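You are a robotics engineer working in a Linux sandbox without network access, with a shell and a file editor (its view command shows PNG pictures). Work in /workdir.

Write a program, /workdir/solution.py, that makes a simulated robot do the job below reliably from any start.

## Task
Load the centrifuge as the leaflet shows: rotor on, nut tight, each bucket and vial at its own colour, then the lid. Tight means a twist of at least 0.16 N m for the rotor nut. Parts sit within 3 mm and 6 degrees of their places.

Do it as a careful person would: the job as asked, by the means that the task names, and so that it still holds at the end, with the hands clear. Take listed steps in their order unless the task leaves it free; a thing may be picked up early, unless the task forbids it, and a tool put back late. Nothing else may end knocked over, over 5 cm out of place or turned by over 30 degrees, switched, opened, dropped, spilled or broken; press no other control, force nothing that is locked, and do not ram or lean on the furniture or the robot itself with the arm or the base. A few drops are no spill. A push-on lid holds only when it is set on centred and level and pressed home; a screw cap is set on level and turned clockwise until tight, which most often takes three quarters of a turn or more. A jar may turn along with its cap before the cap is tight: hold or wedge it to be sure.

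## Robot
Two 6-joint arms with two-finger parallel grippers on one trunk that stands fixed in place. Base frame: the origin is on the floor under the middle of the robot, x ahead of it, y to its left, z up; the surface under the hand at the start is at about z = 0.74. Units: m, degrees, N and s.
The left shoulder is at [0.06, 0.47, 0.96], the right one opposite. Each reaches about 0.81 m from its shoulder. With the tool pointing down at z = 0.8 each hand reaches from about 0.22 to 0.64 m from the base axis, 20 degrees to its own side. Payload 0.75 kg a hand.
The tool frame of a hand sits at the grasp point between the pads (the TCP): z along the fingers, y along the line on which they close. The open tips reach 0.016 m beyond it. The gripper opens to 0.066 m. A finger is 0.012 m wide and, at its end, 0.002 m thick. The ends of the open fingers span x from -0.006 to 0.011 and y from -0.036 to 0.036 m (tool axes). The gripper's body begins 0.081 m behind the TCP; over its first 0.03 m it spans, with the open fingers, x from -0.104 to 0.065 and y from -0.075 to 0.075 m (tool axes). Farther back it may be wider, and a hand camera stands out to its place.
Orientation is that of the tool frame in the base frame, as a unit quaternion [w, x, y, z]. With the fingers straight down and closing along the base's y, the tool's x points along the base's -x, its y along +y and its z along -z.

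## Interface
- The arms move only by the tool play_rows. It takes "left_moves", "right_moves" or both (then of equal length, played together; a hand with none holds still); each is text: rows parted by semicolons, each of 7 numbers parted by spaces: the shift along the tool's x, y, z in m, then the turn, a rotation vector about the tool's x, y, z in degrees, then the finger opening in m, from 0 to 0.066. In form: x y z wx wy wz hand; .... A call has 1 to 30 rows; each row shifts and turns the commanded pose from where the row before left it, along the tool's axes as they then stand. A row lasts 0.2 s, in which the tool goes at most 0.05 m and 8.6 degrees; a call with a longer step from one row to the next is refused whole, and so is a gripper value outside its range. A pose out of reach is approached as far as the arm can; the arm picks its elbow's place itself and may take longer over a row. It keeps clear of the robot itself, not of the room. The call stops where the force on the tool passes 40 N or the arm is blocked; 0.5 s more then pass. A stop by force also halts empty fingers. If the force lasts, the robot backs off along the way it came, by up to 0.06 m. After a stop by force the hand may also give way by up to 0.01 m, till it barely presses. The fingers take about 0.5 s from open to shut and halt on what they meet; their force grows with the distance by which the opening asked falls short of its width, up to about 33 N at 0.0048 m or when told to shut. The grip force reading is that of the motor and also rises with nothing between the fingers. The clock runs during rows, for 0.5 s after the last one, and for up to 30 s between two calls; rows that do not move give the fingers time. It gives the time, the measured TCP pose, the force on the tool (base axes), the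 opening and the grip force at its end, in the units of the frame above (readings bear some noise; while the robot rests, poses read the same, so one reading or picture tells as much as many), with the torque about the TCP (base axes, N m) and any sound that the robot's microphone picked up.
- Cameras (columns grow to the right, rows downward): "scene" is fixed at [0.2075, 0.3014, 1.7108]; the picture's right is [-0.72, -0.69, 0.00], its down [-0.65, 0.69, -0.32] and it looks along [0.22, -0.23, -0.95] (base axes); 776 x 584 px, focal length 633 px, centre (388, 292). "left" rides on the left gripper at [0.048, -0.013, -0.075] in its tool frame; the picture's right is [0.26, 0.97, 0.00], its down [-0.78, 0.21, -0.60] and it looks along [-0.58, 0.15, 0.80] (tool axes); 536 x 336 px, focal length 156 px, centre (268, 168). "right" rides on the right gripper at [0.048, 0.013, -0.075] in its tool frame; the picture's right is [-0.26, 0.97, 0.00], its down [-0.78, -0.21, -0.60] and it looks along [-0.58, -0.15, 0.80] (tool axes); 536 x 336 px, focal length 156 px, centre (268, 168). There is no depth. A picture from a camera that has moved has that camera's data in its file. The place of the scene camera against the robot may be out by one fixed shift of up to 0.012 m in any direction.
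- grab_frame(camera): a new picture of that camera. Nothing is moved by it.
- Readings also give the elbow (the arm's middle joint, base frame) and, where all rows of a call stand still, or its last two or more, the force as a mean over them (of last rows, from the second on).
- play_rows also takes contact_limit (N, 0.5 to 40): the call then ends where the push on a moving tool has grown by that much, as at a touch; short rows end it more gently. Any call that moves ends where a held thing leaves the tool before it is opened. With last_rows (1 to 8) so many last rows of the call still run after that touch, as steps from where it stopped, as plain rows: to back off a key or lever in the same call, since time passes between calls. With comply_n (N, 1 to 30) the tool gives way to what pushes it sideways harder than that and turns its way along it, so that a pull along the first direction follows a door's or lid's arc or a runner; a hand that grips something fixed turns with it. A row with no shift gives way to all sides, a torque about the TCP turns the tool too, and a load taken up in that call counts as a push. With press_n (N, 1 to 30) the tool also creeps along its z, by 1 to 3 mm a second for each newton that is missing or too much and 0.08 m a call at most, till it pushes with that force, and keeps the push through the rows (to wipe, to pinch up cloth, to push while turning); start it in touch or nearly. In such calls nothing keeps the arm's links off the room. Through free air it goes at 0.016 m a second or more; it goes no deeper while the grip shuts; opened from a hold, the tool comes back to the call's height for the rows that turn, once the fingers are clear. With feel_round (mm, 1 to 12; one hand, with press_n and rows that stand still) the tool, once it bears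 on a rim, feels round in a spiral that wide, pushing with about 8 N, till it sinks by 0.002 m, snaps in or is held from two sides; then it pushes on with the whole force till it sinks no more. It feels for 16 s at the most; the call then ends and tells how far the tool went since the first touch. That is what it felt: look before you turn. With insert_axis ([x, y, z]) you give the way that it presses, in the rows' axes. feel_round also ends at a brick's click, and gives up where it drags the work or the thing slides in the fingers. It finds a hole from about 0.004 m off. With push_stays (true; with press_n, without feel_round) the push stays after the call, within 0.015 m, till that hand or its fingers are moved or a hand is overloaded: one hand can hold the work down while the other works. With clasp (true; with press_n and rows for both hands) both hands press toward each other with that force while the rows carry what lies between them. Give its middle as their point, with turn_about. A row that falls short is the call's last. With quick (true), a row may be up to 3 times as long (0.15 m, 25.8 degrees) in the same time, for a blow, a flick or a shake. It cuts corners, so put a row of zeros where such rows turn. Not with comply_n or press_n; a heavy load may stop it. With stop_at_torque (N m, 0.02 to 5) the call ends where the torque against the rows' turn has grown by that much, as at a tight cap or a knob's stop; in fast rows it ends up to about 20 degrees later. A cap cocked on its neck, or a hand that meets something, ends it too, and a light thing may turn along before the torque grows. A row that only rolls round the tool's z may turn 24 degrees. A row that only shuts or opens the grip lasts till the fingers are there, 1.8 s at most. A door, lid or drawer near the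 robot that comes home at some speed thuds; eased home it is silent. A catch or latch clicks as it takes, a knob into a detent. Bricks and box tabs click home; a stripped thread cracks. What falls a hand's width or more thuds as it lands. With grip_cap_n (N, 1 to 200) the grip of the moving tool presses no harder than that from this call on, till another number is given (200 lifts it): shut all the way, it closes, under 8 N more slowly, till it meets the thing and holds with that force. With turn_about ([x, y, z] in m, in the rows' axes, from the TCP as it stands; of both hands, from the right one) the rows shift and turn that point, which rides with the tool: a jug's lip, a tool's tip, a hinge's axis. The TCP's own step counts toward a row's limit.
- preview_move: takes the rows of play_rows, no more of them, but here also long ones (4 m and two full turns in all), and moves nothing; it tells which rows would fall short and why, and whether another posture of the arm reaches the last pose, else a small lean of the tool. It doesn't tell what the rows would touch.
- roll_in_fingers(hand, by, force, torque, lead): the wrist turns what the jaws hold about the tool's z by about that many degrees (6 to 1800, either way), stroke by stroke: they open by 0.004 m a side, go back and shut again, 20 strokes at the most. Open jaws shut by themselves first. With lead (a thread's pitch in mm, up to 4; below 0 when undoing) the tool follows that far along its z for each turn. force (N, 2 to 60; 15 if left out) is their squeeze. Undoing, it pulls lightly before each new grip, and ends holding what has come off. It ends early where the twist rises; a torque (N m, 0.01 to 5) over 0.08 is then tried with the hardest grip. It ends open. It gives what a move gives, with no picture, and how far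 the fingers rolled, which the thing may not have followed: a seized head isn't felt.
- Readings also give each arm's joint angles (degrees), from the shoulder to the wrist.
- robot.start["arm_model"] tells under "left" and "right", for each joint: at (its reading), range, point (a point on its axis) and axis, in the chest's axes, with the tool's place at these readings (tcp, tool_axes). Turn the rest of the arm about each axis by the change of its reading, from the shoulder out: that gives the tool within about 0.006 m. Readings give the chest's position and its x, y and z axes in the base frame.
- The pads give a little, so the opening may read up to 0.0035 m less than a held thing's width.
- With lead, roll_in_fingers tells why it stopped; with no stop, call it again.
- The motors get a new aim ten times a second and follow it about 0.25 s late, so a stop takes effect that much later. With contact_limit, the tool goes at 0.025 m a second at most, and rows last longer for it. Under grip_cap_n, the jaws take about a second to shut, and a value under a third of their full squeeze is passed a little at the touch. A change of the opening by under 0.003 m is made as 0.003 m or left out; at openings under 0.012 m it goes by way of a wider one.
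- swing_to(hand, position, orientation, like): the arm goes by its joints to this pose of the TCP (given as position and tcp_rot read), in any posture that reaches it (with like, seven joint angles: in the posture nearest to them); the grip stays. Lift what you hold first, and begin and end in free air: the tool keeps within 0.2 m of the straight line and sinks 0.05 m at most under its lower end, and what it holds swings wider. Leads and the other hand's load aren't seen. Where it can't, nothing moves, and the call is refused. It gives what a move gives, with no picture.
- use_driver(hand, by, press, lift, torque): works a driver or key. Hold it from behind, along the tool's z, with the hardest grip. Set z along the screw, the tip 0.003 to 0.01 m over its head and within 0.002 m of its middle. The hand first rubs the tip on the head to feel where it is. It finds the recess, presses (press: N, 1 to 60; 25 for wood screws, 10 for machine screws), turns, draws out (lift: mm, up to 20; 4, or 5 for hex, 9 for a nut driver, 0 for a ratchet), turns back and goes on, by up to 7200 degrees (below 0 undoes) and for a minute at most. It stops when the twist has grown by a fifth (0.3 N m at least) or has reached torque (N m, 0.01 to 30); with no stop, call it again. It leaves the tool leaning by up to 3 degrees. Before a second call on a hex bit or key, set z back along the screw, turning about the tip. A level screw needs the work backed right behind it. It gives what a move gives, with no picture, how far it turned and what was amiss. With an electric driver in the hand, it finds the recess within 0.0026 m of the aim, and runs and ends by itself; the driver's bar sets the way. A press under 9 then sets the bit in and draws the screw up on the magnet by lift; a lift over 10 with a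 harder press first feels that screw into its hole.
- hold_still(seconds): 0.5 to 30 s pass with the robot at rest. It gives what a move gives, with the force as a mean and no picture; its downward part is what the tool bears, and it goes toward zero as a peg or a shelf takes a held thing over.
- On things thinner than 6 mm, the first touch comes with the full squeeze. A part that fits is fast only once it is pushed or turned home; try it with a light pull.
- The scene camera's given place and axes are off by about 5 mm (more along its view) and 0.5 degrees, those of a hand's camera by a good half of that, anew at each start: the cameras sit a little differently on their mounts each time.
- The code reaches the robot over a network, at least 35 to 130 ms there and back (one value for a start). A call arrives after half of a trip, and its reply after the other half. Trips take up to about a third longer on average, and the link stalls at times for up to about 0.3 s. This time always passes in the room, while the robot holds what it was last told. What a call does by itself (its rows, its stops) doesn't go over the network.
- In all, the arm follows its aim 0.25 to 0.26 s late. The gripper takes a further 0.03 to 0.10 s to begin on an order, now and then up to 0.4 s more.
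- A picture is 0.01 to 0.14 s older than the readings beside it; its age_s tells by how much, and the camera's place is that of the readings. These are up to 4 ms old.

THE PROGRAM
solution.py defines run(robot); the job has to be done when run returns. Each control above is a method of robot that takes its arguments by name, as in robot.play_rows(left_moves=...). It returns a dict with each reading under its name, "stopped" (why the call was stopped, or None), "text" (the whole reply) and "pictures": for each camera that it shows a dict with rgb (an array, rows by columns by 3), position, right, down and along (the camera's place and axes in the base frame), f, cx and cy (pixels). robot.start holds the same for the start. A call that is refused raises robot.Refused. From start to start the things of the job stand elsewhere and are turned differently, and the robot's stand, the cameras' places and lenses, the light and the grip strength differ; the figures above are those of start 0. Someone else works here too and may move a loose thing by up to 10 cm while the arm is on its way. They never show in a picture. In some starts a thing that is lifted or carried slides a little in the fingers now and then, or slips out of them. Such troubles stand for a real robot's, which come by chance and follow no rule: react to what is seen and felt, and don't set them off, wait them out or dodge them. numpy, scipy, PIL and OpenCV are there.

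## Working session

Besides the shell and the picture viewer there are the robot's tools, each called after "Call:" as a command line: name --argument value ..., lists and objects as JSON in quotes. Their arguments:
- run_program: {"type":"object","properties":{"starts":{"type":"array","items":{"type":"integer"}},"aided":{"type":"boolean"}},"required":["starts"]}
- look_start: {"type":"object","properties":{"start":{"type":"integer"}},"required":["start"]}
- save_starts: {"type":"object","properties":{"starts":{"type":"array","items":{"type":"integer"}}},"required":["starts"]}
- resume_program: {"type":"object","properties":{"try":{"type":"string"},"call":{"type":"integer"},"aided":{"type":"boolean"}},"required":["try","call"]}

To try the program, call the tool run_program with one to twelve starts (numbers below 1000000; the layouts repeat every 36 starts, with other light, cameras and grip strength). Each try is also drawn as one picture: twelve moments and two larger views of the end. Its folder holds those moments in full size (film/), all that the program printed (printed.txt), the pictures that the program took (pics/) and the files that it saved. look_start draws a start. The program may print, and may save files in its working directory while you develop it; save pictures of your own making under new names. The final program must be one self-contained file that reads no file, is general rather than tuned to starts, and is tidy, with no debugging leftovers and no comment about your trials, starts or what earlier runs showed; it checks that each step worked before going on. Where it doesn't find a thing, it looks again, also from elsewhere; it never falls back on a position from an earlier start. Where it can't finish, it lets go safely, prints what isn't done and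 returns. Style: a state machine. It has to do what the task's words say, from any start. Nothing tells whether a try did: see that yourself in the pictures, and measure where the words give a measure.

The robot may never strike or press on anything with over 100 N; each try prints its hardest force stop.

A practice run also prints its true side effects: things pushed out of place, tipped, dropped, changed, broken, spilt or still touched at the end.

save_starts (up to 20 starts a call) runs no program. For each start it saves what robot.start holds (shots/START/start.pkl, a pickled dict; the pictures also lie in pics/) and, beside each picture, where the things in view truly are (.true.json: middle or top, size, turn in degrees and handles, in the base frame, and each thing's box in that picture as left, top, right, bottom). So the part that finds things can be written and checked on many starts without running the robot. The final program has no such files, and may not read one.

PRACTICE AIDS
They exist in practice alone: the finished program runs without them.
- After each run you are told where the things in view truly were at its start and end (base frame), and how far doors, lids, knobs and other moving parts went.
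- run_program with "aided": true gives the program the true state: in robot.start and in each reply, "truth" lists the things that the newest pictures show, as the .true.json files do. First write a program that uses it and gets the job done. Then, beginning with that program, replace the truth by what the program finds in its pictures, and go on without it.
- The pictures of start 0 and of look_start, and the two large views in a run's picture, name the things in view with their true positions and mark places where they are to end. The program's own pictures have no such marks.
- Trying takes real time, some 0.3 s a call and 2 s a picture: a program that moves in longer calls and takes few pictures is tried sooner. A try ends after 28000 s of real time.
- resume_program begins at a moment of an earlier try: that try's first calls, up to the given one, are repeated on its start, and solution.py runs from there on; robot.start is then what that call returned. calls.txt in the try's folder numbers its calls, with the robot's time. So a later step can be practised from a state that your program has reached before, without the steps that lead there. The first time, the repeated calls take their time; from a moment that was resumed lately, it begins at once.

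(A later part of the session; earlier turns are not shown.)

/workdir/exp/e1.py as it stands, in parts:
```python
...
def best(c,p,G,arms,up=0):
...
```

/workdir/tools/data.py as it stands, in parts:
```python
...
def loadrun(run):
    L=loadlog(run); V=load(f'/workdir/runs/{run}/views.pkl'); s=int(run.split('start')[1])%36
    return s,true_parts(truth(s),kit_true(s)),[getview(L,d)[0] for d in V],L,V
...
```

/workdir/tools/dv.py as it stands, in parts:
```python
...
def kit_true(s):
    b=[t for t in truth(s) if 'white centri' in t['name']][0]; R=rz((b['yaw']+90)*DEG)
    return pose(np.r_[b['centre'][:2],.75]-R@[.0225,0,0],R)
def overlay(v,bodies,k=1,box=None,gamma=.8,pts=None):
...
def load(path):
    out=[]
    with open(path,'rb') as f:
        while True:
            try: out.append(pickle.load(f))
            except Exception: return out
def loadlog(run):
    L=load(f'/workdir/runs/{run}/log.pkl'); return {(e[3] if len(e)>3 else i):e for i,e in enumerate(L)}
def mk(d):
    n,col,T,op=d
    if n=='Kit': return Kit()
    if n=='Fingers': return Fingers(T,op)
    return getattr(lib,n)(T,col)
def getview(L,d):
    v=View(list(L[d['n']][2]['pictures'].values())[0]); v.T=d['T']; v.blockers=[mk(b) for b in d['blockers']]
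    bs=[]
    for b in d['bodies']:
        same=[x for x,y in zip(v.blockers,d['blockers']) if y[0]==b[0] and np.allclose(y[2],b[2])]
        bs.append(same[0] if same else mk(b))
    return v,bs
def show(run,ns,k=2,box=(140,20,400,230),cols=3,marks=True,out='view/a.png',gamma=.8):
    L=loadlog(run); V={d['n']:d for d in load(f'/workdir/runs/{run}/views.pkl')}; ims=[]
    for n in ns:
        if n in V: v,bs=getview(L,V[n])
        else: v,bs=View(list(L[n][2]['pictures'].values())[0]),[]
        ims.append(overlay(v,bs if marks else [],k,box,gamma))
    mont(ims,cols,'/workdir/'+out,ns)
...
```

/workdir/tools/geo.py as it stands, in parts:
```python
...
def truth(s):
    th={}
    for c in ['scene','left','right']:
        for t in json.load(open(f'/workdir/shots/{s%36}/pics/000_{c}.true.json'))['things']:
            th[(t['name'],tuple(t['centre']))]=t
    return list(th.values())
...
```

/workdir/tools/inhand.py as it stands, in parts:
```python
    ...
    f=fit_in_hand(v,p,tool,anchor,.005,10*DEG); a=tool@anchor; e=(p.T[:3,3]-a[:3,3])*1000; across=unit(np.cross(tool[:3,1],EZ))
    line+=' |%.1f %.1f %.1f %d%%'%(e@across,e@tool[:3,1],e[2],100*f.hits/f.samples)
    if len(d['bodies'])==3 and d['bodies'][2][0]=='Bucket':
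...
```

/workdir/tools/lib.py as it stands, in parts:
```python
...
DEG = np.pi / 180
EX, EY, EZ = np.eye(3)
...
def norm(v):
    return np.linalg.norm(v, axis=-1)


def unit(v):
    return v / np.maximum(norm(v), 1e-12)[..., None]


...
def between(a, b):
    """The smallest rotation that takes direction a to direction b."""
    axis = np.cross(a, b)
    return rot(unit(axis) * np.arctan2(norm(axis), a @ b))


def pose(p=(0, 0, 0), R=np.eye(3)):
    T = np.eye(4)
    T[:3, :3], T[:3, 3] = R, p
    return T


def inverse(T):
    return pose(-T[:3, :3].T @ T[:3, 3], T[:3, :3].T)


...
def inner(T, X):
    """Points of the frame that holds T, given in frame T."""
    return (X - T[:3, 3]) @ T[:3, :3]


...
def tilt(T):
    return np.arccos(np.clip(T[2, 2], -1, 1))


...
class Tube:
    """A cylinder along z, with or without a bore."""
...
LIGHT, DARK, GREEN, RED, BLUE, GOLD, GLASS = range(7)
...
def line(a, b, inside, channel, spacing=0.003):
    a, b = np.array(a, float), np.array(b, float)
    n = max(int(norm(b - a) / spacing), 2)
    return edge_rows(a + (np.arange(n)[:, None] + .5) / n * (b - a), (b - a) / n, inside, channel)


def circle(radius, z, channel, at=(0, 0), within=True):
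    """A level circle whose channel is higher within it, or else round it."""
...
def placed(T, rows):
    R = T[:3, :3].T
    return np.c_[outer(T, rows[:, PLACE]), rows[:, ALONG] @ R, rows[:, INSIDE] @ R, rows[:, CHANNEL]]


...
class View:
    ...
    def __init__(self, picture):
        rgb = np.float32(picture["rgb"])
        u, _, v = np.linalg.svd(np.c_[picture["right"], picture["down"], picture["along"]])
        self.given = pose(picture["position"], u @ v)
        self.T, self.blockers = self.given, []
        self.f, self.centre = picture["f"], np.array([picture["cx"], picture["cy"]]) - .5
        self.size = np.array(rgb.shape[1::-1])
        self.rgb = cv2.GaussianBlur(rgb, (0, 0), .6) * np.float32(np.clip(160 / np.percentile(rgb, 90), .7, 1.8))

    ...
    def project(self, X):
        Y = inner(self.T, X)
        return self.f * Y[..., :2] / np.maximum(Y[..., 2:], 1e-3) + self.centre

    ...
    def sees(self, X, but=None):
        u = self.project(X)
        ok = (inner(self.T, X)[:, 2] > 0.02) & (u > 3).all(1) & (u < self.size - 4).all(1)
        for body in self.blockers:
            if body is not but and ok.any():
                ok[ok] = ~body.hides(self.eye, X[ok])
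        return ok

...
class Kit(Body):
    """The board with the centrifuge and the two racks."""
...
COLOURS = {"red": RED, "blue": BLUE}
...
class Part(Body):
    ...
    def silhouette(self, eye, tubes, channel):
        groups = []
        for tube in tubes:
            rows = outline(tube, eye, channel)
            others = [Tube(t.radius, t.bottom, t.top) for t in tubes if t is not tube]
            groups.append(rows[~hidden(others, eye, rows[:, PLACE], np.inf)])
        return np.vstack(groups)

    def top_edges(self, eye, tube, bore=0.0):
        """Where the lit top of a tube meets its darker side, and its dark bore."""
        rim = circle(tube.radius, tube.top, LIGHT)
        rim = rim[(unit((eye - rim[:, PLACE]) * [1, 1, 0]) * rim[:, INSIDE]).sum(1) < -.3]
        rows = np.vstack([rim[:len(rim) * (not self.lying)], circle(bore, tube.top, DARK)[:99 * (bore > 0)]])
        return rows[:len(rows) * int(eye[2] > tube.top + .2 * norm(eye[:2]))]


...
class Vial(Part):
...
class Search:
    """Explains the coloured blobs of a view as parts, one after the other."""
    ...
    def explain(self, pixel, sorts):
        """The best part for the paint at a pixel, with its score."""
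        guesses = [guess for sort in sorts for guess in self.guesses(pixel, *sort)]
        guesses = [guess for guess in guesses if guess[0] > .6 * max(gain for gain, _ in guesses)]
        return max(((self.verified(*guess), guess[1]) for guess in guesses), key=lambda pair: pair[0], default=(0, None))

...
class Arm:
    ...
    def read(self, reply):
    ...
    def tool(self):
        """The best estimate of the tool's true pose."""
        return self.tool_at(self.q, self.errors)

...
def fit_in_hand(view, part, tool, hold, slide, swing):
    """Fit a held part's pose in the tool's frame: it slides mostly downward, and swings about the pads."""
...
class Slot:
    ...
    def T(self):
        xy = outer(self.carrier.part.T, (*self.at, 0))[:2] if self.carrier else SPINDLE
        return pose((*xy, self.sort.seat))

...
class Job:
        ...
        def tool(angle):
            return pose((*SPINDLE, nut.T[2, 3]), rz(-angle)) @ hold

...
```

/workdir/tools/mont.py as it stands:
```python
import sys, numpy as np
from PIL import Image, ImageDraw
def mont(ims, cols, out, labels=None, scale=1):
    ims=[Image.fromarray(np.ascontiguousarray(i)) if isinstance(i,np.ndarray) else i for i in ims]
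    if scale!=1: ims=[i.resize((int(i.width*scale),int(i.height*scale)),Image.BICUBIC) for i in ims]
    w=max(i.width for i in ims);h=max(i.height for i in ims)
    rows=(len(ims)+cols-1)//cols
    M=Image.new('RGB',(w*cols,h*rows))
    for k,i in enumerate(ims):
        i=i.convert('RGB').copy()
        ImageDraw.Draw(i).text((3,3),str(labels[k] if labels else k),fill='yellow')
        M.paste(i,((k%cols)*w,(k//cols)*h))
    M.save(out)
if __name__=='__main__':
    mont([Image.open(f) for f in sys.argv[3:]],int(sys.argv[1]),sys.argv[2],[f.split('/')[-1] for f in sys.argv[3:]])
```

```bash
cd /workdir/tools && python inhand.py 022_start7 | cut -c1-420; grep -n "vial" ../runs/022_start7/trace.txt | grep "==" | head
```

```text
211 blue bucket |-0.7 -0.0 1.6 81% |-0.7 -0.2 1.2 81% |-1.2 -0.1 1.2 77% |-1.6 -0.3 1.3 65% |-1.5 -0.1 1.2 72% |1.0 -0.2 0.7 75%
238 red bucket |1.2 0.4 1.6 71% |1.0 0.5 1.7 78% |1.1 0.3 1.5 70% |1.1 0.3 1.5 75% |1.4 0.1 1.5 73% |1.5 0.2 1.3 67%
262 red bucket |0.3 0.3 0.5 69% |0.2 0.5 0.7 73% |0.2 0.4 0.7 71% |0.2 0.4 0.7 68%
283 red bucket |0.3 -0.4 0.6 63% |-0.5 -1.6 1.2 69% |-0.3 -1.2 1.2 60% |0.1 -1.2 1.1 62% |3.5 -0.3 1.2 61% |-0.0 -0.2 0.6 79%
310 blue bucket |0.2 0.5 1.8 66% |-0.1 0.7 1.8 61% |-0.2 1.2 1.9 68% |0.8 1.1 1.7 71% |-0.0 0.5 1.8 62% |0.9 0.4 1.5 63%
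337 blue vial |-0.1 -1.1 -0.5 76% |-0.0 -0.6 -0.3 75% B(0.4 -0.2 91%) |0.0 0.3 -0.0 77% B(0.5 -0.2 85%) |-0.1 0.5 -0.2 72% B(0.5 -0.2 92%) |-0.1 -0.4 -0.6 63% B(4.0 -1.5 67%) |0.6 0.2 -0.2 87% B(1.1 -2.0 50%)
362 red vial |3.5 -0.6 -0.9 66% |1.9 -0.4 -1.1 62% B(-0.8 -0.3 86%) |-1.0 -0.5 -0.4 57% B(-0.8 -0.4 88%) |1.5 0.5 -1.1 57% B(-0.7 -0.5 94%) |-0.4 -0.0 -0.7 56% B(-1.6 0.9 50%) |-0.7 0.2 -0.6 68% B(-1.9 0.4 50%)
387 blue vial |1.3 0.3 -0.6 60% |1.2 0.9 -0.4 53% B(1.5 1.3 91%) |3.6 0.1 -0.9 55% B(1.4 1.0 87%) |0.2 0.1 -0.5 51% B(1.4 1.1 76%) |1.3 -0.6 0.2 62% B(-0.7 1.9 55%) |3.7 0.0 0.2 67% B(0.4 1.1 44%)
411 red vial |0.5 0.7 0.1 63% |2.2 -0.3 0.3 62% B(2.6 -0.4 80%) |1.9 -0.3 0.1 55% B(2.7 -0.4 85%) |4.6 -0.3 0.0 55% B(2.6 -0.4 56%) |4.4 -0.5 -0.0 51% B(1.4 0.1 17%) |2.0 -0.4 0.0 50% B(2.7 -0.3 76%) |4.8 0.6 1.3 70% B(2.7 0.1 82%) |3.8 0.4 1.3 65% B(4.1 -1.0 84%) |0.5 -0.3 -0.1 51% B(3.6 -0.5 77%) |3.3 0.4 1.0 64% B(3.7 -0.5 90%) |0.4 0.4 0.5 62% B(4.1 -0.8 80%) |-0.8 0.4 0.6 65% B(3.9 -0.7 84%) |-0.7 0.4 0.4 59% B(
459 lid |0.2 0.0 -0.1 68% |1.1 0.3 -0.4 73% |1.1 0.2 -0.4 75% |1.0 0.1 -0.3 76% |0.5 0.2 -0.1 78% |0.1 0.3 -0.1 80%
245:324 == approach t564 blue vial[-55. 249.  30.] t0 d856
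278:350 == check t603 blue vial[79. -4. 99.] t0 d745
281:351 == approach t603 red vial[-62. 148.  30.] t0 d593
313:375 == check t636 red vial[ 36. -42.  99.] t0 d871
316:376 == approach t636 blue vial[-136.  194.   30.] t0 d647
348:400 == check t669 blue vial[-3. -1. 99.] t0 d650
351:401 == approach t669 red vial[-172.  153.   20.] t0 d543
415:448 == check t724 red vial[38. 39. 99.] t0 d661
```

```bash
cd /workdir/tools && python -c "
from dv import *
L=loadlog('022_start7'); print([n for n in L if L[n][0]=='grab_frame' and 330<n<425])
show('022_start7',[337,339,344,387,389,394,411,413,418],k=5,box=(215,60,315,190),cols=5,marks=False,gamma=.7)
"
```

```text
[331, 335, 337, 339, 341, 344, 346, 348, 351, 353, 355, 357, 360, 362, 364, 366, 369, 371, 373, 376, 378, 380, 382, 385, 387, 389, 391, 394, 396, 398, 401, 403, 405, 407, 409, 411, 413, 415, 418, 420, 423]
```

View /workdir/view/a.png

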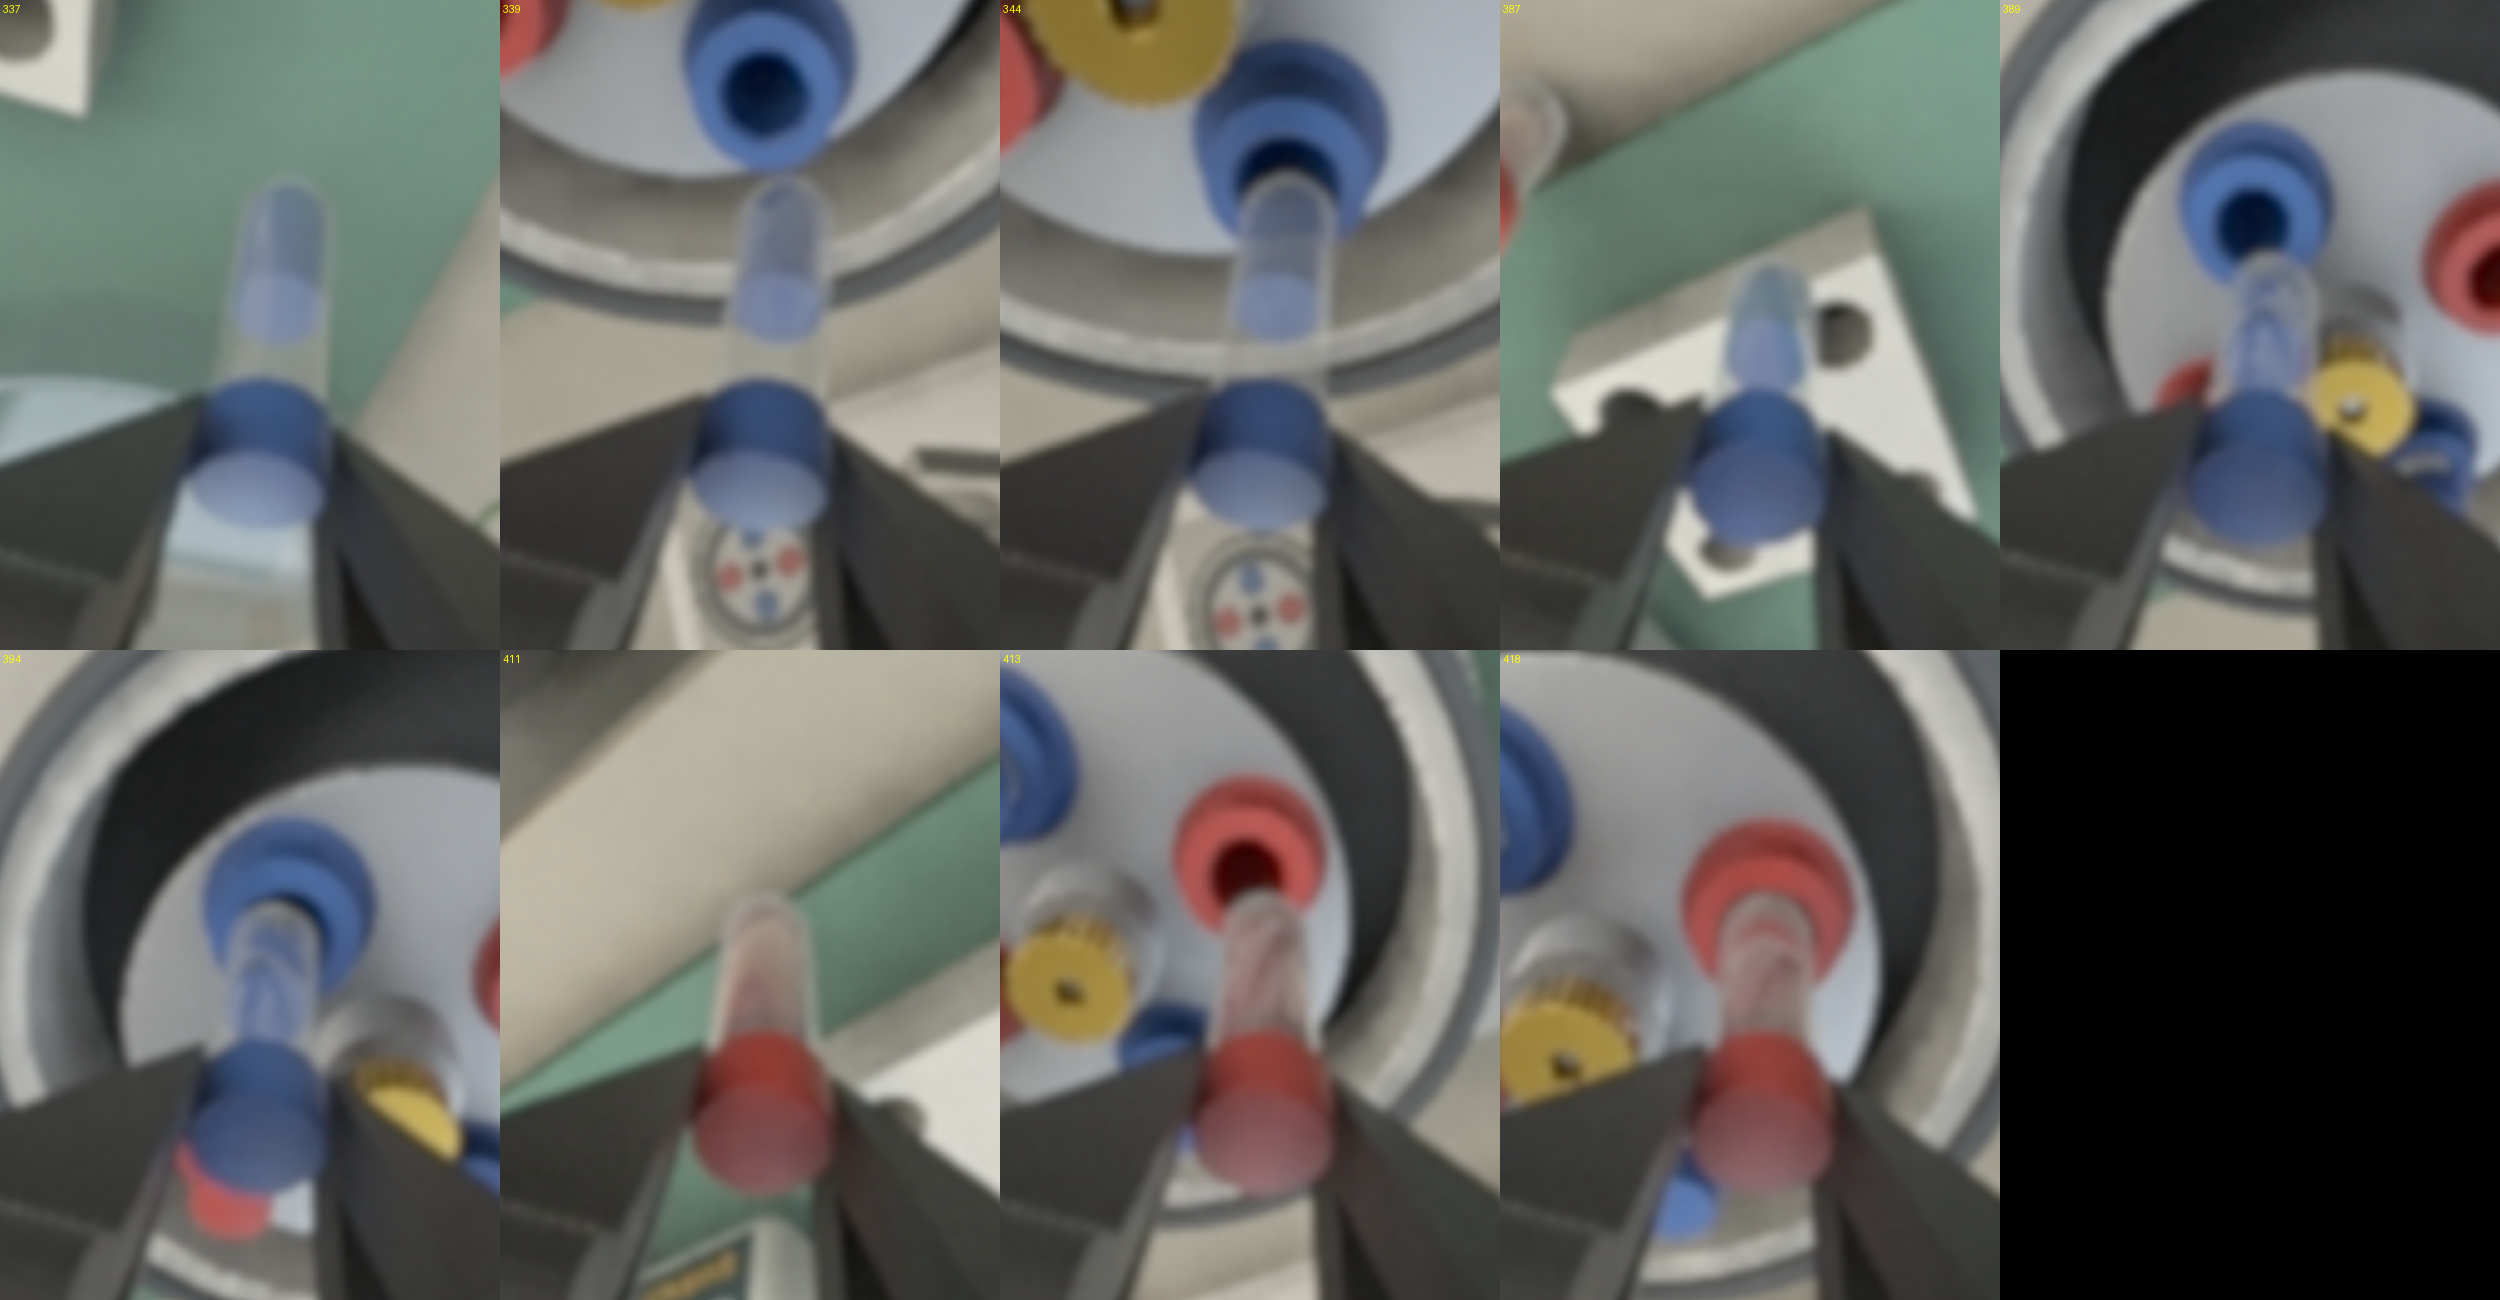

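```bash
cd /workdir/tools && cat > ih2.py <<'E'
from dv import *
import lib
def mkedges(r,z0,liq,glass):
    def edges(self,eye):
        tubes=(self.liquid,self.solids[1])
        rows=self.silhouette(eye,tubes,COLOURS[self.colour])
        if not liq: rows=rows[rows[:,2]>.004]
        out=[rows,*(self.top_edges(eye,t) for t in tubes)]
        if glass:
            g=self.silhouette(eye,(Tube(r,z0,.0485),self.solids[1]),LIGHT); out.append(g[g[:,2]<glass])
        return np.vstack(out)
    return edges
run='022_start7'; L=loadlog(run); VV=load(f'/workdir/runs/{run}/views.pkl')
byn={}
for d in VV: byn.setdefault(d['n'],[]).append(d)
def go():
  anchor=None; last=None; line=''
  for n,ds in byn.items():
    d=ds[-1]
    if d['blockers'][0][0]!='Fingers' or not 325<n<450: continue
    held=len(ds)==2 and len(d['bodies'])<=3
    if not held:
        if len(d['bodies'])==2: last=d
        if line: print(line[:330])
        anchor=None; line=''; continue
    v,bs=getview(L,d); p=mk(d['bodies'][1]); tool=d['blockers'][0][2]
    v.blockers=[b for b in v.blockers if not(isinstance(b,Part) and type(b) is type(p) and norm(b.middle-p.middle)<.02)]+[p]
    if anchor is None: anchor=inverse(last['blockers'][0][2])@last['bodies'][1][2]; line='%d'%n
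    f=fit_in_hand(v,p,tool,anchor,.005,10*DEG); a=tool@anchor; e=(p.T[:3,3]-a[:3,3])*1000; across=unit(np.cross(tool[:3,1],EZ))
    line+=' |%.1f %.1f %.1f %d%%'%(e@across,e@tool[:3,1],e[2],100*f.hits/f.samples)
for a in [(.0078,0,0,0),(.0078,0,0,.02),(.0078,0,0,.05),(.0078,0,1,.02)]:
    print(a); Vial.edges=mkedges(*a); go()
E
python ih2.py
```

```text
(0.0078, 0, 0, 0)
337 |-0.1 -1.1 -0.5 87% |-0.4 -0.1 -0.2 78% |-0.1 0.3 -0.0 81% |-0.2 0.5 -0.2 77% |-0.1 -0.5 -0.5 71% |0.6 0.2 -0.2 87%
362 |2.0 -0.8 -0.9 69% |-0.5 -0.5 -0.6 65% |-1.1 -0.5 -0.5 66% |-1.0 -0.3 -0.6 59% |-0.4 -0.0 -0.7 56% |-0.7 0.2 -0.6 68%
387 |0.1 0.3 -0.5 63% |-0.2 1.0 -0.2 58% |-0.1 0.2 -0.8 55% |0.1 0.4 -0.4 57% |1.3 -0.6 0.2 62% |3.7 0.0 0.2 67%
411 |-0.5 0.5 0.0 60% |0.7 -0.5 0.4 67% |1.1 -0.5 0.3 57% |1.7 -0.5 0.3 51% |3.9 -0.1 -0.1 47% |2.5 -0.5 0.0 57% |2.8 0.1 0.9 60% |1.8 -0.0 0.7 63% |0.1 -0.4 -0.2 49% |1.7 0.0 0.6 63% |-1.0 0.1 0.4 64% |-1.9 0.1 0.5 59% |-1.6 0.0 0.1 56% |0.6 -0.4 0.5 52% |-4.1 -0.0 0.2 63%
(0.0078, 0, 0, 0.02)
337 |-0.1 -0.9 -0.5 72% |-0.5 -0.3 -0.2 63% |-0.5 -0.2 -0.1 70% |-0.4 -0.1 -0.3 67% |-0.2 -0.5 -0.5 69% |0.6 0.2 -0.2 87%
362 |2.2 -0.3 -1.0 60% |0.7 0.1 -0.8 65% |4.0 0.0 -1.3 62% |3.9 0.2 -1.2 60% |-0.3 0.1 -0.7 63% |-0.7 0.2 -0.6 68%
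387 |0.3 0.4 -0.6 52% |1.8 1.3 -0.6 57% |2.6 1.0 -0.9 60% |2.7 1.2 -0.6 62% |0.8 0.6 0.1 65% |3.7 0.0 0.2 67%
411 |1.9 -0.3 0.1 53% |1.2 -0.9 0.4 59% |1.4 -0.7 0.2 57% |2.1 -0.7 0.3 60% |1.3 -0.8 0.4 57% |1.9 -0.7 0.1 62% |1.0 -0.6 0.5 51% |-0.0 -0.7 0.5 58% |-4.3 -1.8 -0.4 49% |0.0 -0.5 0.5 57% |-3.3 -0.3 0.2 62% |-3.2 -0.3 0.3 55% |-3.0 -0.4 -0.3 50% |-3.3 -0.0 0.7 51% |-4.1 -0.0 0.2 63%
(0.0078, 0, 0, 0.05)
337 |-0.3 -0.8 -0.3 71% |-0.6 -0.3 -0.1 58% |-0.6 -0.2 -0.0 65% |-0.7 -0.2 -0.1 64% |-0.4 -0.5 -0.3 66% |0.4 0.1 -0.2 80%
362 |-3.5 -0.6 0.1 58% |0.7 0.0 -0.7 58% |-1.4 -0.3 -0.4 55% |3.9 0.1 -1.1 55% |-0.7 -0.1 -0.5 62% |-0.9 -0.1 -0.5 69%
387 |0.2 0.5 -0.4 49% |2.0 1.3 -0.6 54% |2.6 0.9 -0.8 58% |2.7 1.1 -0.7 57% |1.1 0.5 0.0 63% |2.9 0.1 0.4 67%
411 |1.7 -0.3 0.3 52% |1.1 -0.9 0.4 55% |1.4 -0.7 0.2 47% |2.1 -0.7 0.3 52% |1.3 -0.8 0.5 51% |1.9 -0.7 0.1 51% |1.0 -0.6 0.5 44% |-0.0 -0.7 0.5 51% |-4.5 -1.9 -0.3 50% |0.0 -0.5 0.5 50% |-3.3 -0.4 0.2 52% |-3.2 -0.3 0.3 48% |-3.0 -0.4 -0.2 45% |-5.8 -1.0 1.2 50% |-4.6 0.1 0.3 58%
(0.0078, 0, 1, 0.02)
337 |-0.1 -0.9 -0.4 67% |-0.1 -0.7 -0.1 63% |-0.4 -0.5 -0.1 66% |2.2 0.3 0.0 58% |-0.2 -0.4 -0.5 61% |0.6 0.2 -0.2 87%
362 |3.8 -0.4 -0.9 64% |1.4 -0.1 -1.0 59% |4.1 0.0 -1.2 58% |3.9 0.2 -1.2 58% |-0.3 0.1 -0.7 63% |-0.7 0.2 -0.6 68%
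387 |2.2 0.8 -0.5 55% |1.8 1.3 -0.6 53% |2.6 1.0 -0.9 55% |2.7 1.3 -0.7 61% |0.8 0.6 0.1 65% |3.7 0.0 0.2 67%
411 |1.9 -0.4 0.2 54% |1.2 -0.9 0.4 57% |1.4 -0.6 0.3 53% |2.1 -0.7 0.3 54% |1.3 -0.8 0.4 52% |1.9 -0.7 0.1 56% |1.0 -0.6 0.5 48% |0.0 -0.6 0.5 56% |0.3 -0.4 -0.1 44% |0.0 -0.5 0.5 54% |-3.2 -0.2 0.2 59% |-3.2 -0.2 0.3 52% |-3.0 -0.3 -0.3 46% |-4.4 -0.4 0.9 53% |-4.1 -0.0 0.2 63%
```

```bash
cd /workdir/tools && python -c "
from dv import *
ims=[]
for run in ['017_start108','017_start111','017_start119','018_start127','018_start131','018_start135','018_start141']:
    L=loadlog(run); best=[]
    for d in load(f'/workdir/runs/{run}/views.pkl'):
        if d['blockers'] and d['blockers'][0][0]=='Fingers':
            for b in d['bodies']:
                if b[0]=='Vial' and tilt(b[2])>1:
                    p=mk(b); best.append((norm(p.middle-d['T'][:3,3]),d,p))
    best.sort(key=lambda x:x[0])
    for dist,d,p in best[:1]:
        v,bs=getview(L,d); u=v.project(p.middle); ims.append(overlay(v,[],6,(u[0]-40,u[1]-40,u[0]+40,u[1]+40),.8)); print(run,dist)
mont(ims,4,'/workdir/view/a.png',range(len(ims)))
"
```

```text
Traceback (most recent call last):
  File "<string>", line 14, in <module>
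    mont(ims,4,'/workdir/view/a.png',range(len(ims)))
    ~~~~^^^^^^^^^^^^^^^^^^^^^^^^^^^^^^^^^^^^^^^^^^^^^
  File "/workdir/tools/mont.py", line 6, in mont
    w=max(i.width for i in ims);h=max(i.height for i in ims)
ValueError: max() iterable argument is empty
```

```bash
cd /workdir/tools && ls ../runs/017_start108 ../runs/021_start0; sed -n 1,40p data.py; ls ../shots/0 ../shots/0/pics
```

```text
../runs/017_start108:
calls.txt
film
film.png
log.pkl
pics
printed.txt
solution.py
views.pkl

../runs/021_start0:
calls.txt
ck_14.pkl
ck_151.pkl
ck_161.pkl
ck_175.pkl
ck_32.pkl
ck_350.pkl
ck_44.pkl
ck_504.pkl
ck_58.pkl
ck_679.pkl
ck_71.pkl
film
film.png
log.pkl
pics
printed.txt
solution.py
trace.txt
views.pkl
from dv import *
import glob
RUNS=sorted(r.split('/')[-1] for r in glob.glob('/workdir/runs/01[78]_start*'))
def loadrun(run):
    L=loadlog(run); V=load(f'/workdir/runs/{run}/views.pkl'); s=int(run.split('start')[1])%36
    return s,true_parts(truth(s),kit_true(s)),[getview(L,d)[0] for d in V],L,V
if __name__=='__main__':
    ims=[]
    for run in RUNS[:12]:
        s,parts,views,L,V=loadrun(run); v=views[0]
        xs,ys=np.meshgrid(np.arange(.3,-.28,-.0015),np.arange(.44,-.44,-.0015),indexing='ij')
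        ims.append(cv2.remap(v.rgb,np.float32(v.project(np.stack([xs,ys,0*xs],-1))),None,cv2.INTER_LINEAR).clip(0,255).astype(np.uint8))
    mont(ims,3,'../view/a.png',RUNS)
../shots/0:
pics
start.pkl

../shots/0/pics:
000_left.json
000_left.png
000_left.true.json
000_right.json
000_right.png
000_right.true.json
000_scene.json
000_scene.png
000_scene.true.json
```

```bash
cd /workdir/tools && python -c "
from data import *
ims=[]
for run in ['017_start108','017_start111','017_start119','018_start127','018_start131','018_start135','018_start141']:
    s,parts,views,L,V=loadrun(run)
    for p in parts:
        if p.kind=='vial' and p.info['centre'][2]<.765:
            c=inner(kit_true(s),np.array(p.info['centre']))
            vs=[v for v in views[1:] if v.sees(c[None]+[0,0,.012])[0]]
            if not vs: continue
            v=min(vs,key=lambda v:norm(v.eye-c)); u=v.project(c); print(run,norm(v.eye-c)); ims.append(overlay(v,[],6,(u[0]-40,u[1]-40,u[0]+40,u[1]+40),.8))
mont(ims,4,'/workdir/view/a.png',range(len(ims)))
"
```

```text
Traceback (most recent call last):
  File "<string>", line 12, in <module>
    mont(ims,4,'/workdir/view/a.png',range(len(ims)))
    ~~~~^^^^^^^^^^^^^^^^^^^^^^^^^^^^^^^^^^^^^^^^^^^^^
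  File "/workdir/tools/mont.py", line 6, in mont
    w=max(i.width for i in ims);h=max(i.height for i in ims)
ValueError: max() iterable argument is empty
```

```bash
cd /workdir/tools && python -c "
from data import *
ims=[]
for run in ['017_start108','017_start111','017_start119','018_start127','018_start131','018_start135','018_start141']:
    s,parts,views,L,V=loadrun(run)
    for p in parts:
        if p.kind=='vial' and p.info['centre'][2]<.765:
            c=inner(kit_true(s),np.array(p.info['centre']))
            for v in views: v.blockers=[b for b in v.blockers if not isinstance(b,Part)]
            vs=[v for v in views[1:] if v.sees(c[None]+[0,0,.012])[0]]
            print(run,c,len(views),len(vs))
            if not vs: continue
            v=min(vs,key=lambda v:norm(v.eye-c)); u=v.project(c); ims.append(overlay(v,[],6,(u[0]-40,u[1]-40,u[0]+40,u[1]+40),.8))
print([t for t in truth(0) if 'vial' in t['name']][:2])
mont(ims,4,'/workdir/view/a.png',range(len(ims)))
" 2>&1 | cut -c1-600 | head -20
```

```text
017_start108 [-0.19  0.16 -0.  ] 6 1
017_start111 [-0.19  0.14 -0.  ] 6 1
017_start119 [-0.19  0.22 -0.  ] 6 2
018_start127 [-0.01  0.14  0.01] 6 3
018_start127 [-0.05  0.11  0.01] 6 3
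018_start131 [-0.19  0.23 -0.  ] 6 2
018_start135 [-0.19  0.17 -0.  ] 6 2
018_start141 [-0.19  0.18 -0.  ] 6 2
[{'name': 'red vial', 'centre': [0.402, 0.197, 0.78], 'size': [0.018, 0.018, 0.06], 'yaw': 89.0, 'tilt': 0, 'foot_top_z': [0.75, 0.81], 'box': [408, 78, 434, 92]}, {'name': 'red vial', 'centre': [0.319, 0.174, 0.78], 'size': [0.018, 0.018, 0.06], 'yaw': 133.0, 'tilt': 0, 'foot_top_z': [0.75, 0.81], 'box': [401, 19, 441, 37]}]
```

View /workdir/view/a.png

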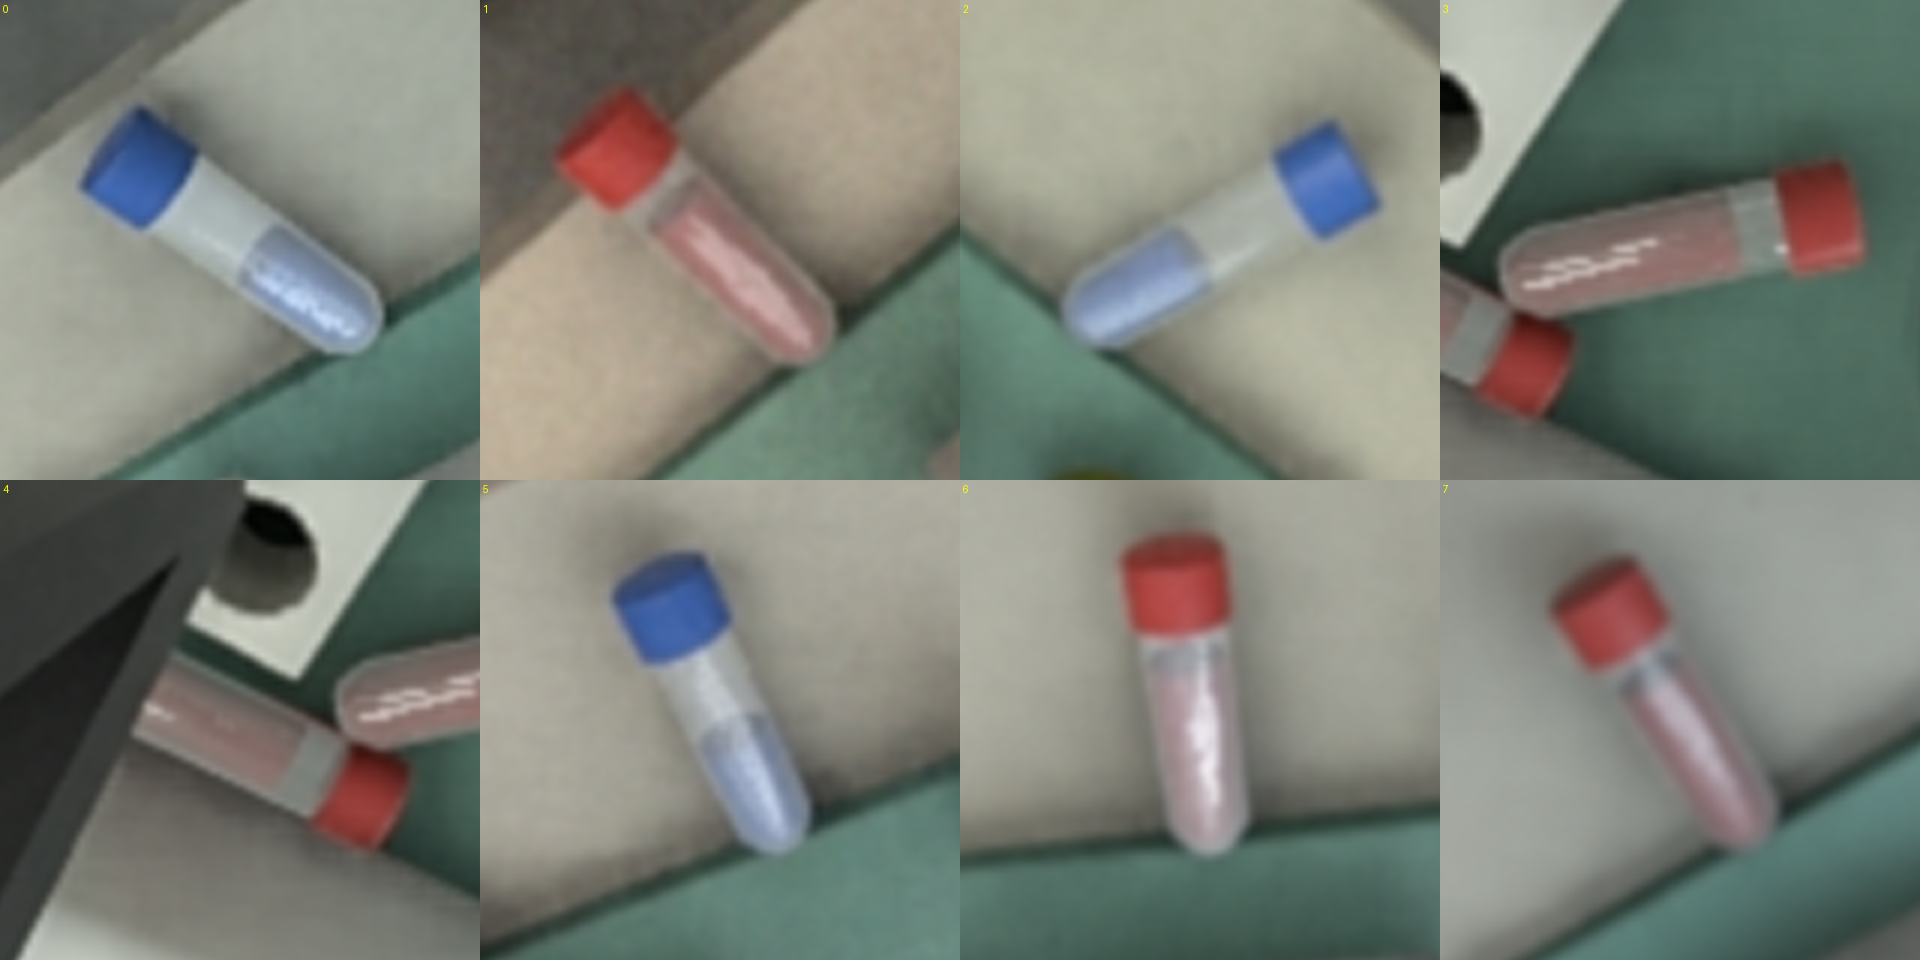

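```bash
cd /workdir/tools && python - <<'E'
import re
s=open('ih2.py').read()
s=s[:s.index('def mkedges')]+'''
def dome(radius,z,eye,channel):
    towards=eye-EZ*z; d=norm(towards)
    rows=placed(pose(EZ*z+unit(towards)*radius**2/d,between(EZ,unit(towards))),circle(radius*np.sqrt(1-(radius/d)**2),0,channel))
    return rows[rows[:,2]<z]
def mkedges(lev,rl,zl,rg,zg):
    def edges(self,eye):
        tubes=(Tube(.007,zl,lev if self.colour=='red' else .0265),self.solids[1])
        rows=self.silhouette(eye,tubes,COLOURS[self.colour]); rows=rows[rows[:,2]>zl+1e-5]
        out=[rows,*(self.top_edges(eye,t) for t in tubes)]
        if rl: out.append(dome(rl,zl,eye,COLOURS[self.colour]))
        if rg: out.append(dome(rg,zg,eye,LIGHT))
        return np.vstack(out)
    return edges
'''+s[s.index("run='022"):s.index('for a in [')]+'''
if __name__=='__main__':
  for a in [(.040,0,.008,0,0),(.040,.007,.008,0,0),(.040,0,.008,.0078,.0078),(.040,.007,.008,.0078,.0078)]:
    print(a); Vial.edges=mkedges(*a); go()
'''
open('ih2.py','w').write(s)
E
python ih2.py
```

```text
(0.04, 0, 0.008, 0, 0)
337 |-0.0 -1.1 -0.5 87% |-0.4 -0.1 -0.2 80% |-0.0 0.3 -0.1 82% |-0.2 0.4 -0.2 78% |-0.1 -0.4 -0.5 72% |0.6 0.2 -0.2 87%
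362 |2.4 -0.9 -0.7 64% |0.3 -0.6 -0.9 71% |1.0 -0.6 -0.9 68% |-0.2 -0.8 -0.7 67% |0.1 -1.0 -0.7 60% |-1.2 0.2 -0.4 52%
387 |0.1 0.3 -0.4 62% |-0.8 1.1 -0.2 61% |-0.0 0.1 -0.7 53% |0.2 0.3 -0.4 59% |1.3 -0.5 0.1 64% |3.7 0.0 0.2 67%
411 |-0.2 0.6 -0.1 64% |1.4 -0.2 0.3 62% |2.9 -0.4 -0.0 61% |2.2 -0.3 0.1 53% |2.0 -0.4 -0.0 50% |3.8 -0.3 -0.4 65% |3.2 0.3 0.8 57% |2.7 0.2 0.7 63% |1.0 0.0 0.1 52% |2.3 0.2 0.6 65% |-0.6 0.1 0.3 67% |-1.2 0.2 0.5 58% |-1.3 0.1 0.2 53% |0.0 -0.4 0.2 59% |-5.2 0.1 0.4 48%
(0.04, 0.007, 0.008, 0, 0)
337 |0.3 -1.1 -0.6 91% |-0.3 0.4 -0.2 84% |-0.0 0.5 -0.1 79% |0.4 -1.0 -0.4 68% |-0.1 -0.6 -0.6 63% |0.6 0.2 -0.2 87%
362 |2.2 -1.0 -0.8 67% |-0.1 -0.6 -0.7 66% |1.2 -0.6 -0.9 59% |-0.2 -0.5 -0.7 60% |0.8 -1.0 -0.7 60% |-1.2 0.2 -0.4 52%
387 |1.4 0.8 -0.6 72% |0.3 1.2 -0.3 58% |0.3 0.4 -0.9 51% |2.4 -0.1 -0.6 53% |4.6 0.1 -0.1 54% |3.7 0.0 0.2 67%
411 |-0.9 0.3 0.0 64% |1.0 -0.4 0.3 59% |0.4 -0.4 0.1 55% |3.0 -0.5 -0.1 61% |3.0 -0.8 -0.1 58% |0.5 -0.4 0.1 54% |3.6 0.2 0.9 63% |2.8 0.1 0.8 65% |-0.8 -0.5 -0.3 54% |2.2 0.2 0.7 65% |-0.4 0.1 0.3 62% |-2.4 0.0 0.3 58% |-1.4 0.3 0.2 55% |-0.3 -0.5 0.3 55% |-5.2 0.1 0.4 48%
(0.04, 0, 0.008, 0.0078, 0.0078)
337 |-0.1 -1.1 -0.5 77% |-0.8 -0.3 -0.1 78% |-0.2 0.2 -0.0 74% |-1.4 -0.5 -0.0 77% |-0.2 -0.5 -0.5 68% |0.6 0.2 -0.2 87%
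362 |-0.1 -1.3 -0.6 67% |0.2 -0.6 -0.8 68% |-0.1 -0.4 -0.7 69% |-0.3 -0.0 -0.6 61% |0.3 0.0 -0.8 55% |-1.2 0.2 -0.4 52%
387 |-1.0 0.3 0.2 62% |-0.4 0.3 -0.2 59% |-0.2 0.4 -0.8 61% |-0.1 0.7 -0.5 63% |0.8 0.3 -0.1 68% |3.7 0.0 0.2 67%
411 |3.8 0.9 0.2 60% |-1.7 -1.2 0.4 60% |-1.6 -1.1 0.3 62% |-0.7 -1.2 0.3 62% |-1.5 -1.0 0.4 51% |-0.9 -1.0 0.1 60% |-1.7 -1.2 -0.2 50% |-3.0 -1.3 -0.1 56% |-2.5 -0.8 -0.4 52% |-3.1 -1.4 0.1 58% |-6.6 -0.8 -0.1 65% |-6.5 -1.0 0.1 55% |-6.4 -1.0 -0.6 56% |-5.8 -0.8 1.0 59% |-5.2 0.1 0.4 48%
(0.04, 0.007, 0.008, 0.0078, 0.0078)
337 |0.3 -1.1 -0.6 81% |-0.6 0.3 -0.2 81% |-0.2 0.4 -0.1 73% |-1.3 -0.5 -0.1 68% |-0.2 -0.5 -0.5 60% |0.6 0.2 -0.2 87%
362 |0.0 -1.2 -0.7 66% |-0.2 -0.4 -0.7 62% |-0.3 -0.2 -0.6 57% |-0.3 0.0 -0.6 60% |2.2 -0.3 -0.9 55% |-1.2 0.2 -0.4 52%
387 |-0.3 0.1 -0.4 55% |-0.4 0.5 -0.2 57% |-0.1 0.5 -0.8 56% |-0.0 0.5 -0.4 61% |0.7 0.4 -0.1 57% |3.7 0.0 0.2 67%
411 |-0.7 0.3 0.0 60% |-1.6 -1.0 0.3 54% |-1.5 -1.2 0.3 59% |-0.6 -1.2 0.3 55% |-1.5 -1.2 0.5 47% |-1.0 -1.0 0.2 54% |3.5 0.2 0.9 52% |2.6 0.1 0.7 55% |-0.8 -0.5 -0.3 47% |2.2 0.1 0.7 57% |-0.8 0.0 0.3 57% |-2.1 0.1 0.4 51% |-1.4 0.3 0.1 50% |-1.7 -0.7 0.3 53% |-5.2 0.1 0.4 48%
```

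```bash
cd /workdir/tools && python -c "
from data import *
ims=[]
for run in ['017_start112','017_start116','018_start121','018_start132','018_start134','018_start137']:
    s,parts,views,L,V=loadrun(run)
    for p in parts:
        if p.kind=='bucket' and p.info['tilt']>30:
            c=inner(kit_true(s),np.array(p.info['centre']))
            for v in views: v.blockers=[b for b in v.blockers if not isinstance(b,Part)]
            vs=[v for v in views[1:] if v.sees(c[None]+[0,0,.012])[0]]
            if not vs: continue
            v=min(vs,key=lambda v:norm(v.eye-c)); u=v.project(c)
            sc,q=Search(v,Kit(),[]).explain(u,[(Bucket,p.colour)]); print(run,c,p.info['tilt'],sc,q and (q.middle-c)*1000,q and tilt(q.T)/DEG)
            ims.append(overlay(v,[q] if q else [],8,(u[0]-30,u[1]-30,u[0]+30,u[1]+30),.8))
mont(ims,3,'/workdir/view/a.png',range(len(ims)))
" 2>&1 | cut -c1-600 | head -20
```

```text
017_start112 [-0.19 -0.12  0.  ] 83 125.6363121140553 [ 0.24 -0.44 -0.92] 83.68230694169428
017_start116 [-0.11 -0.34  0.  ] 83 123.67857536739069 [-2.41  3.13  0.5 ] 86.86089803367778
018_start121 [-0.19 -0.2   0.  ] 83 116.10772864928236 [ 1.56  0.08 -0.16] 83.1435613070858
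018_start132 [-0.06 -0.34  0.  ] 83 121.30874133034834 [-0.91  0.11  0.49] 86.48736733454862
018_start134 [-0.2  -0.26  0.  ] 83 125.2837243772733 [-2.91  5.16 -1.43] 83.860817183426
018_start137 [-0.2 -0.2  0. ] 83 129.99935841412028 [-0.17 -3.14 -1.38] 82.51399861144243
```

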